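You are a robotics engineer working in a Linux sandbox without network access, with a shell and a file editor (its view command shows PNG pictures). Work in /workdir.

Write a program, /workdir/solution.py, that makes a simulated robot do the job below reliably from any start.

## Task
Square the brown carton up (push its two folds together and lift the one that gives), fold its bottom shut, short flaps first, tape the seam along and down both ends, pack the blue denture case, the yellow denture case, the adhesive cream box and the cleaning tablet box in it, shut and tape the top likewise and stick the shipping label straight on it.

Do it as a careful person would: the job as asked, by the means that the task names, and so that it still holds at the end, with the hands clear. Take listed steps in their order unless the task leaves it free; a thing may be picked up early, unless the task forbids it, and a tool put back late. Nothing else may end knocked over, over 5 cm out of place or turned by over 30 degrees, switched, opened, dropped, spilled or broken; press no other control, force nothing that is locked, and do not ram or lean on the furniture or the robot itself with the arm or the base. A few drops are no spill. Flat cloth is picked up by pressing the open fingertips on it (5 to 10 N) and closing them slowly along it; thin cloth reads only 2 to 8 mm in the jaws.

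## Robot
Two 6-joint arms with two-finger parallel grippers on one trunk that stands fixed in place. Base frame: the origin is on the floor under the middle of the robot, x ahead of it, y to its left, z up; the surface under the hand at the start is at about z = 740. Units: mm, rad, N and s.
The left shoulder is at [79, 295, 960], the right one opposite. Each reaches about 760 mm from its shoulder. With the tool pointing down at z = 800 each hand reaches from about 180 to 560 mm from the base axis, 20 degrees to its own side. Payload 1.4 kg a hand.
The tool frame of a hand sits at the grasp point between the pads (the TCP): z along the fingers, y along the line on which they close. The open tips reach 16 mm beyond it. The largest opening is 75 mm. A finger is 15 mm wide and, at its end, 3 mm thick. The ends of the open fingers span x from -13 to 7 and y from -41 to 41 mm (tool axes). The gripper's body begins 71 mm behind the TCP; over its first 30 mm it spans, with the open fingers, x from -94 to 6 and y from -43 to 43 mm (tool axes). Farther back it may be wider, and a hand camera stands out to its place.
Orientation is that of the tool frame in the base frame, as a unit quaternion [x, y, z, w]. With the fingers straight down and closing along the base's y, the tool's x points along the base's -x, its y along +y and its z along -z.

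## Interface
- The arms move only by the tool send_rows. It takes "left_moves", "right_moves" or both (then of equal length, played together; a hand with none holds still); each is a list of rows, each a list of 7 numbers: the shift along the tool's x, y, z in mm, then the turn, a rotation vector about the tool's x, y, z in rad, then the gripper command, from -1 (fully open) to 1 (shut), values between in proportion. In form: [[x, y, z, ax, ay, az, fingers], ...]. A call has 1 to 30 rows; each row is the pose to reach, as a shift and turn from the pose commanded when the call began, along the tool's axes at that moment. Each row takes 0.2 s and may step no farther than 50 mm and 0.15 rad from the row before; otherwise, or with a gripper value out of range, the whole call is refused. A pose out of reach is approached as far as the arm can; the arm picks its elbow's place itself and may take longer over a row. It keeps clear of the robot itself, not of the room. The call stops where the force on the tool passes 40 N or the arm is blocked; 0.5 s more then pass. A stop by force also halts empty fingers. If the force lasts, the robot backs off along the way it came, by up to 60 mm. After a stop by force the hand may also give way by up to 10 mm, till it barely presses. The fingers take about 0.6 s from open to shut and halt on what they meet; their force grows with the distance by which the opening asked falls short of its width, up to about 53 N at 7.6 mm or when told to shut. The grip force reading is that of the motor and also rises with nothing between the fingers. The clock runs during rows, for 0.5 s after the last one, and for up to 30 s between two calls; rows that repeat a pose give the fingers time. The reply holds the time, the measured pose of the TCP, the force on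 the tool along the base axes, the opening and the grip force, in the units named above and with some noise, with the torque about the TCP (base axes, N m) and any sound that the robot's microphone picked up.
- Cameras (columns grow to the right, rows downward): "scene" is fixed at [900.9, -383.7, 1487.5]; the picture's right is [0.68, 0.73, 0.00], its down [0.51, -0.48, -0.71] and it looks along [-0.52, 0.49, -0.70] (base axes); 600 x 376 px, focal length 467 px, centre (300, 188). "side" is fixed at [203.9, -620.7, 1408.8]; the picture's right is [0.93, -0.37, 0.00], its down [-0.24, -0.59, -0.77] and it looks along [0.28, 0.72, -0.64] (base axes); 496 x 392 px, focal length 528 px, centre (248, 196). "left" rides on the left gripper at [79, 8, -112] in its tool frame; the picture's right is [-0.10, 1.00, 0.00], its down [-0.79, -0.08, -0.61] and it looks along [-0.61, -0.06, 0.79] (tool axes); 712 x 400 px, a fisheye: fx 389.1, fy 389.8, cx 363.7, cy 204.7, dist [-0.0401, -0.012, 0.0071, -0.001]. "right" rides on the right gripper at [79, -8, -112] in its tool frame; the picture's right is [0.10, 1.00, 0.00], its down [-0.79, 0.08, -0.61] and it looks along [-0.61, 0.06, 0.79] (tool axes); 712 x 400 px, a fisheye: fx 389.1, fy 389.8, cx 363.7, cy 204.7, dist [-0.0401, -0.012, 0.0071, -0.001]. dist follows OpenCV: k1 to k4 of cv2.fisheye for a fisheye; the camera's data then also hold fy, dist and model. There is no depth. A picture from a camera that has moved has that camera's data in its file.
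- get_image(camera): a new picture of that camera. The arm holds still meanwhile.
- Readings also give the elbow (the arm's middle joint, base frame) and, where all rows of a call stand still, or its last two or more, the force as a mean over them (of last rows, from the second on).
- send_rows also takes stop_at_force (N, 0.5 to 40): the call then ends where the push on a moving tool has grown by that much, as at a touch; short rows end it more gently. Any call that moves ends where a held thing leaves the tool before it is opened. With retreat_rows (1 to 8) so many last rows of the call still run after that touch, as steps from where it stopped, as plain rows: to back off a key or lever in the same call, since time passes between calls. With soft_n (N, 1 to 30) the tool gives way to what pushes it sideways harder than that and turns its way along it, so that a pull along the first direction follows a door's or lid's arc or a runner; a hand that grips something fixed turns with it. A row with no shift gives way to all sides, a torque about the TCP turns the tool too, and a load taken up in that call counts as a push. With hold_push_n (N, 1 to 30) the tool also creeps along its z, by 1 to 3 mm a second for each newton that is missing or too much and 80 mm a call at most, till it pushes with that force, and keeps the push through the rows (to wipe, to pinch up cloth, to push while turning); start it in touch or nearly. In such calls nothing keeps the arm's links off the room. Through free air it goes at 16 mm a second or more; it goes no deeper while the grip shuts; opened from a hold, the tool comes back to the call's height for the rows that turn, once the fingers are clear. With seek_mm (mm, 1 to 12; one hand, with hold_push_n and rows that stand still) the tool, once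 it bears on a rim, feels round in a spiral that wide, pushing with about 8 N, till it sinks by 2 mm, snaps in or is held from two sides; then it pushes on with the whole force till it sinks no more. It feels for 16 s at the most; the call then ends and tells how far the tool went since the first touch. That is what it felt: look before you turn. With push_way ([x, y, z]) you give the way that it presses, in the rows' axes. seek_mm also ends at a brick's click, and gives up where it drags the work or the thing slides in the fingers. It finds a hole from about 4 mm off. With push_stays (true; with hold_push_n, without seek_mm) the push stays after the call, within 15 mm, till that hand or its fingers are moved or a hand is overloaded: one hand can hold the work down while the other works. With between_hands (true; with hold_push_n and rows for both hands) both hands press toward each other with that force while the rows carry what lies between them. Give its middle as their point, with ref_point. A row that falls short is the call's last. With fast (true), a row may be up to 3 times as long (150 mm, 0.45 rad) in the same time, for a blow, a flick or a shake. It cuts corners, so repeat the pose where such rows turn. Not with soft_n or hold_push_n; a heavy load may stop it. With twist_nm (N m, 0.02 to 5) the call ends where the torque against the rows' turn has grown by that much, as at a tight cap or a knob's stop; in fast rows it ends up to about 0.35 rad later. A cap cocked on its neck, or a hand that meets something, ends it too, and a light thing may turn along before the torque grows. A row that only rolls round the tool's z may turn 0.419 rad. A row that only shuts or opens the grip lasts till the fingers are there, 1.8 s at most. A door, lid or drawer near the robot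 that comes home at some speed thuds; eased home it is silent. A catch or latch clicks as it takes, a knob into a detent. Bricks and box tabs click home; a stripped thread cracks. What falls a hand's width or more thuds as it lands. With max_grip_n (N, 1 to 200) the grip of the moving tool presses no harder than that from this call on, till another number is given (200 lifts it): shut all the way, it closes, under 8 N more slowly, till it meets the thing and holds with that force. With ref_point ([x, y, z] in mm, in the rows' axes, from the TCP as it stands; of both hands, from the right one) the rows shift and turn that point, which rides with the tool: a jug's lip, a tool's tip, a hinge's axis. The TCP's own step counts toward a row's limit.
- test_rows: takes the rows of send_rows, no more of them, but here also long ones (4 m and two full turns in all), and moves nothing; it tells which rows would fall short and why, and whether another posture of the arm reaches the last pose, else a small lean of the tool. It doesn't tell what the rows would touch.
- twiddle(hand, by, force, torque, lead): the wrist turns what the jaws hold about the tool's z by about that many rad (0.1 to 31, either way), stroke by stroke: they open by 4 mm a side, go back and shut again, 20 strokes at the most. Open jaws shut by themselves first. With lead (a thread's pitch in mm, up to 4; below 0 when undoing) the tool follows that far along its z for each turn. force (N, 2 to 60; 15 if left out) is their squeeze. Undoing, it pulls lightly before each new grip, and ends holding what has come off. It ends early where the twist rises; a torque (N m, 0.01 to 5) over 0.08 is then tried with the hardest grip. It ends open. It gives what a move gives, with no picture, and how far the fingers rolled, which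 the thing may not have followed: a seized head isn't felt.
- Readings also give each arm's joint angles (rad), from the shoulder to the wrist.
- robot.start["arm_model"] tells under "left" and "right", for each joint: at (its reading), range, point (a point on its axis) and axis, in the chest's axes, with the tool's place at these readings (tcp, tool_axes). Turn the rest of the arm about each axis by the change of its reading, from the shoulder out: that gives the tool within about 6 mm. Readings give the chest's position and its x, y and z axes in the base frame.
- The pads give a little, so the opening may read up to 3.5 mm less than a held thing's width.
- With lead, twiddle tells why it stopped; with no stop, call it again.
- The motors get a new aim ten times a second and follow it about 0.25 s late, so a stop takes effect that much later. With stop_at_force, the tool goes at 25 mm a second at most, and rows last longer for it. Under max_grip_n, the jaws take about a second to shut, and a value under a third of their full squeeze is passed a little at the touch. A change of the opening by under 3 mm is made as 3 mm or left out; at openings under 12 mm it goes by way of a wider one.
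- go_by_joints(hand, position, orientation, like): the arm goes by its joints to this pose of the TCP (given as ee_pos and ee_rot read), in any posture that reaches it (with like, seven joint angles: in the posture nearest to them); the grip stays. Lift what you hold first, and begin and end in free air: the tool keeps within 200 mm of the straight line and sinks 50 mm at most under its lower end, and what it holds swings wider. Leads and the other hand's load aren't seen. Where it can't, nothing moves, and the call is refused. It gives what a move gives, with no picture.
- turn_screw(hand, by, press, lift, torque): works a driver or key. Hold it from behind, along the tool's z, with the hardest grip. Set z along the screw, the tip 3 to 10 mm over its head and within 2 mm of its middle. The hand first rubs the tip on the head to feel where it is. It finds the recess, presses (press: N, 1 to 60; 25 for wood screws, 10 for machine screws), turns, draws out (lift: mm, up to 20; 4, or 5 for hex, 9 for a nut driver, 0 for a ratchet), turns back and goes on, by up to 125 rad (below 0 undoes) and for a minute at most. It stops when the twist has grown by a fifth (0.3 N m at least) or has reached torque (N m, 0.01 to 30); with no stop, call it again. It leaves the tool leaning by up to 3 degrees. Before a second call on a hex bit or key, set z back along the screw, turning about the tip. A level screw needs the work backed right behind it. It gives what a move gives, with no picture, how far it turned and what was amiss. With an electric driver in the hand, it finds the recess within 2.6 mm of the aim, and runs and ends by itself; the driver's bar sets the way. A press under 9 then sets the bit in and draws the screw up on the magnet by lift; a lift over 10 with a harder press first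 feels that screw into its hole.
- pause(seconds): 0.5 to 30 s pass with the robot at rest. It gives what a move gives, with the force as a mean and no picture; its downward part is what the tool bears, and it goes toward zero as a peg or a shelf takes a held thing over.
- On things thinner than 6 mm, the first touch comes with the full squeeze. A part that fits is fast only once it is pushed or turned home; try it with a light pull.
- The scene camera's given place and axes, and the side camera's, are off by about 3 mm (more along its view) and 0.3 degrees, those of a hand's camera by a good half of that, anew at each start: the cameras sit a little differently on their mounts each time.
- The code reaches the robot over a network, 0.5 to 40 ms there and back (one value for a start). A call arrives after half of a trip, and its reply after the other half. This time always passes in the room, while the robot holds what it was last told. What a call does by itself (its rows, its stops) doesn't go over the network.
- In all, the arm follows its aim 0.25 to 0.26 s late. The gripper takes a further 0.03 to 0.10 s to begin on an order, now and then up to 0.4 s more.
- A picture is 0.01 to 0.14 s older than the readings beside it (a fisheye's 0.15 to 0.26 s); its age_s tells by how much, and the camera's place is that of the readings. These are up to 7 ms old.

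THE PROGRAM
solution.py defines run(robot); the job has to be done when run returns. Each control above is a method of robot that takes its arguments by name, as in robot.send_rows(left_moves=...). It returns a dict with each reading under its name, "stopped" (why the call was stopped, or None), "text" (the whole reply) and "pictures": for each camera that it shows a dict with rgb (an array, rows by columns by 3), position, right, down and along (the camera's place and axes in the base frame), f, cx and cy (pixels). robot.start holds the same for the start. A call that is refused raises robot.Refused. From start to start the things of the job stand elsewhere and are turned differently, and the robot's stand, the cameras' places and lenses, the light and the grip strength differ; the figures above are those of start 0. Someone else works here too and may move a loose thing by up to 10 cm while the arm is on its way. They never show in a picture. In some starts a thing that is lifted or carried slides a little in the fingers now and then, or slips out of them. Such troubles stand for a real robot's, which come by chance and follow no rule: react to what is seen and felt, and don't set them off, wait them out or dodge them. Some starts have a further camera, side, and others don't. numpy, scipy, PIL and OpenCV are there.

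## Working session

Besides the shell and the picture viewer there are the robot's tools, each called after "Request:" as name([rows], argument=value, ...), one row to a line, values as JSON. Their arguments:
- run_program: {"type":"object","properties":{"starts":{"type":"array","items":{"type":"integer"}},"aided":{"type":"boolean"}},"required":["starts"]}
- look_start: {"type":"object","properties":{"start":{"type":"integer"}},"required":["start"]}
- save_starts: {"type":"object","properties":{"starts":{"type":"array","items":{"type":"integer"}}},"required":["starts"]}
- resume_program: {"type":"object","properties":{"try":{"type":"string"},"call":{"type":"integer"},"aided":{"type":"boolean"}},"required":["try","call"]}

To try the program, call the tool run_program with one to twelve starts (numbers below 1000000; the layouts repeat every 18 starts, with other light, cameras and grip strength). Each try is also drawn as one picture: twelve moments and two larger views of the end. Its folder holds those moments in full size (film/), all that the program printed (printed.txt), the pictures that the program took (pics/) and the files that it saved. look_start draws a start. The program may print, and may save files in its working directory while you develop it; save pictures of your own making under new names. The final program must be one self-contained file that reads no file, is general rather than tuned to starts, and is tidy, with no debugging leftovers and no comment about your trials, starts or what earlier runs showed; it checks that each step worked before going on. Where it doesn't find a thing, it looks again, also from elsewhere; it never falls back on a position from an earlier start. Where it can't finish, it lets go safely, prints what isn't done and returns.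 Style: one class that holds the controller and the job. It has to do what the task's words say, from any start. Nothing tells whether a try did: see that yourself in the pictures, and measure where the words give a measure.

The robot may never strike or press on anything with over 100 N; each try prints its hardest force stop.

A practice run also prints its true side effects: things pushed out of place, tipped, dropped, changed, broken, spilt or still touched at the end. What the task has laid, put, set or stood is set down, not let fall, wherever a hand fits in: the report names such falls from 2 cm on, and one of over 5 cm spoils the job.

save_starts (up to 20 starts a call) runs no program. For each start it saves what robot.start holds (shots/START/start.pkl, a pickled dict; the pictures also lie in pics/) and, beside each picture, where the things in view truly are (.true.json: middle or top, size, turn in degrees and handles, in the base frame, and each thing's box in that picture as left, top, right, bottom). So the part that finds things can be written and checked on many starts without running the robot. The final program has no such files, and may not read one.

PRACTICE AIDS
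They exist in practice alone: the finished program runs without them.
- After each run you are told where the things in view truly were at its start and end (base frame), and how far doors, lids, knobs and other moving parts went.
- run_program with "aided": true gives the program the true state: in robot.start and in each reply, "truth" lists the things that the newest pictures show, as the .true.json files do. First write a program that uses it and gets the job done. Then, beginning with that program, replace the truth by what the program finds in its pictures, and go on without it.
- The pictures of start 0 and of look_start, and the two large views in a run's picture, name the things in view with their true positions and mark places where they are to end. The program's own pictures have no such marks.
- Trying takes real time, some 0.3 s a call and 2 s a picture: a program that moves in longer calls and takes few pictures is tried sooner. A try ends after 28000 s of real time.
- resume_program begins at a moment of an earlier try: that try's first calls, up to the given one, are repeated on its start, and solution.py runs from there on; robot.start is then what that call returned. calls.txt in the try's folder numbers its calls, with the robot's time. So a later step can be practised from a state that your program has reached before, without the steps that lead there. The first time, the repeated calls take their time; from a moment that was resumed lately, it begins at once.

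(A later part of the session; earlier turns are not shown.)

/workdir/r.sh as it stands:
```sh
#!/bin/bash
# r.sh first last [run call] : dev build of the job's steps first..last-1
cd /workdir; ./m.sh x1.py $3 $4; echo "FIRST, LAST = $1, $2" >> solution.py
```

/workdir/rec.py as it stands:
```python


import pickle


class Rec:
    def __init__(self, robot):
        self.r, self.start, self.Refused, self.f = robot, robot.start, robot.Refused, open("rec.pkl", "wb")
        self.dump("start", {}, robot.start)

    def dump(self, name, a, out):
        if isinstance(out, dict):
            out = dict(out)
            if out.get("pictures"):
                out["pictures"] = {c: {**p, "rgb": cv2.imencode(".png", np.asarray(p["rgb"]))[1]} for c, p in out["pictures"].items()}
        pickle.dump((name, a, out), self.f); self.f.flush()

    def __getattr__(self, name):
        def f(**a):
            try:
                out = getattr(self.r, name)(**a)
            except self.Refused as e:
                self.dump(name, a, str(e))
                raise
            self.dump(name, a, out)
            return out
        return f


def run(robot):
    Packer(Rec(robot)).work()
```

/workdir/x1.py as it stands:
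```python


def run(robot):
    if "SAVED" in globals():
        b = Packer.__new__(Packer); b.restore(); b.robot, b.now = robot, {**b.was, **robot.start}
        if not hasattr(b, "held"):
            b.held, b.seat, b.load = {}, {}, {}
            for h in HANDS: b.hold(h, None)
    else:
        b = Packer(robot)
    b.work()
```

```bash
cd /workdir; cut -c1-230 runs/106*/dbg.txt | head -70
```

```text
  seen 134 carton q94 [302. 127. 746.] -79 err [ 1.  1. -0.] [-0.  0. -0.] shear -88.0 +0 flaps [-0.  0.  0.  0.] [0. 0. 0. 0.]
  seen 134 gun q97
STAGE 134 198s the carton doesn't come square
149 drawn [260.0, 140.0, 817.0] -80 t2 |r [   2. -182.   11.] e [ 2.  2. -1.] 1 F [ -1.  -6. -10.]
  seen 157 carton q95 [313.  77. 746.] -83 err [ 1. -1. -0.] [-0.  0.  0.] shear -88.0 +0 flaps [0. 0. 0. 0.] [0. 0. 0. 0.]
drawn back 58.8 [ 4.2  5.8 -0.1]
squaring [ 18.3  22.8   0.1 111.9   7.5 -22.   20.4  22.1] -36.0
  seen 164 carton q94 [314.  77. 746.] -83 err [ 1. -1. -0.] [-0.  0.  0.] shear -88.0 +0 flaps [0. 0. 0. 0.] [0. 0. 0. 0.]
own [0.8 0.4]
raised 1.2 2.0 [2.2 0.1 1.2] [-1.3 -0.6  2. ]
179 2 8 N gap 325.3 lw=2 [262.0, 150.0, 814.0] -83 t0 |l [ -1. 163.   5.] e [ 3. -2.  1.] 0 F [ 0. -7.  0.] |r [  -7. -163.   11.] e [-2.  2.  0.] 0 F [0. 8. 0.]
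180 2 10 N gap 324.5 lw=2 [272.0, 151.0, 814.0] -82 t0 |l [  6. 163.   5.] e [-12.  -2.   0.] 3 F [  2. -10.  -1.] |r [   9. -161.   11.] e [-9.  4.  0.] 2 F [ 1. 10. -2.]
181 14 10 N gap 325.9 lw=2 [272.0, 156.0, 820.0] -81 t4 |l [  6. 164.   5.] e [-12.  -1.   0.] 3 F [  2. -10.  -1.] |r [  14. -161.   36.] e [-5.  0. -4.] 1 F [ 0. 10. -2.]
182 18 15 N gap 320.4 lw=17 [276.0, 149.0, 814.0] -79 t0 |l [  5. 163.   5.] e [-13.  -2.   0.] 3 F [  2. -14.  -1.] |r [  20. -154.   50.] e [2. 4. 0.] 1 F [ 0. 15. -2.]
183 25 15 N gap 316.0 lw=27 [276.0, 148.0, 814.0] -79 t0 |l [  5. 163.   5.] e [-13.  -2.   0.] 3 F [  2. -14.  -1.] |r [  20. -146.   70.] e [1. 6. 4.] 2 F [ 0. 15. -3.]
184 32 11 N gap 313.0 lw=34 [277.0, 148.0, 814.0] -79 t0 |l [  6. 164.   5.] e [-13.  -1.   1.] 3 F [  2. -11.  -2.] |r [  22. -138.   86.] e [4. 5. 6.] 2 F [ 0. 11. -4.]
185 40 8 N gap 305.3 lw=43 [277.0, 147.0, 814.0] -79 t0 |l [  6. 164.   5.] e [-13.  -1.   0.] 3 F [ 2. -8. -1.] |r [  21. -126.  102.] e [3. 7. 6.] 2 F [ 0.  8. -4.]
186 50 6 N gap 294.0 lw=54 [277.0, 146.0, 814.0] -79 t0 |l [  6. 164.   4.] e [-13.  -1.   0.] 3 F [ 2. -6. -2.] |r [  21. -106.  120.] e [3. 9. 7.] 2 F [ 0.  5. -3.]
187 60 3 N gap 284.0 lw=62 [277.0, 146.0, 814.0] -79 t1 |l [  6. 164.   4.] e [-12.  -1.   0.] 4 F [ 2. -4. -2.] |r [ 18. -90. 131.] e [0. 5. 4.] 2 F [ 0.  3. -2.]
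195 slid lw=60 [297.0, 39.0, 818.0] -81 t3 |l [24. 56. 13.] e [-1.  0.  0.] 0 F [ 0. -5.  2.] |r [  20. -210.  123.] e [ 2. -4.  1.] 1 F [ 0.  4. -4.]
200 upright lw=110 [298.0, 29.0, 821.0] -81 t5 |l [22. 51. 15.] e [-3. -5.  2.] 1 F [ 0. -1.  3.] |r [  17. -104.  142.] e [-2.  9.  3.] 2 F [ 0.  1. -5.]
204 over lw=135 [302.0, 37.0, 814.0] -80 t0 |r [ 28. -40. 108.] e [10. -7. 10.] 3 F [ 1.  2. -8.]
  seen 212 carton q90 [342.  38. 814.] -81 err [ 1. -0. -0.] [ 0. -0.  0.] shear 2.0 +0 flaps [0. 0. 0. 0.] [ 0.  0.  0. -0.]
STAGE 212 286s gun rest [ 16.8 261.  -46.3] 27
  seen 215 gun q88 [ 2.8 -0.4 -0.4]
220 at gun lw=92 [ -37. -311.  116.] t0 |l [-65. -16. -15.] e [-1.  0.  2.] 1 F [ 1. -1. -3.]
STAGE 238 321s the carton doesn't stand on its end
hoist left 1 [ 51.8 -27.2  -0.4 102.   -1. ] -8.5
hoist right -1 [50.7 34.5 -0.7 87.8 -2.7] -11.0
244 in lw=92 t0 |l [260.  21. 870.] e [ 0.  3. -2.] 1 F [-1.  1.  2.]
245 hoist bbf=-46 lw=94 t3 |l [285.  15. 924.] e [10. -5. 14.] 4 F [-2.  0. -2.]
246 hoist bbf=-35 lw=93 [335.0, 32.0, 850.0] -77 t15 |l [323.  22. 955.] e [ 5. -4.  7.] 2 F [-3.  2.  1.]
247 hoist bbf=-32 lw=93 [343.0, 44.0, 881.0] -77 t27 |l [351.  33. 985.] e [-2.  1.  2.] 0 F [-1.  1.  0.]
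248 hoist bbf=-32 lw=90 [294.0, 44.0, 907.0] -79 t41 |l [ 327.   29. 1005.] e [ 0.  1. -1.] 1 F [-1.  0.  0.]
249 hoist bbf=-21 lw=85 [230.0, 46.0, 928.0] -81 t65 |l [ 294.   26. 1004.] e [-4.  2. -2.] 1 F [0. 0. 0.]
250 hoist bbf=-21 lw=83 [263.0, 55.0, 923.0] -82 t77 |l [341.  32. 984.] e [-4.  1. -3.] 1 F [0. 1. 1.]
251 hoist bbf=-16 lw=83 [299.0, 60.0, 915.0] -83 t85 |l [382.  38. 967.] e [-2.  1.  1.] 1 F [0. 0. 0.]
252 hoist bbf=-10 btf=2 lw=83 [331.0, 61.0, 911.0] -83 t92 |l [415.  41. 955.] e [-3. -2. 15.] 2 F [ 1. -1. -5.]
  seen 261 carton q95 [328.  60. 859.] 96 err [-1.  0. -0.] [0. 0. 0.] shear -6.7 +0 flaps [ -0.   1.   0. -16.] [ 1.  1. -1. -0.]
STAGE 261 357s END
```

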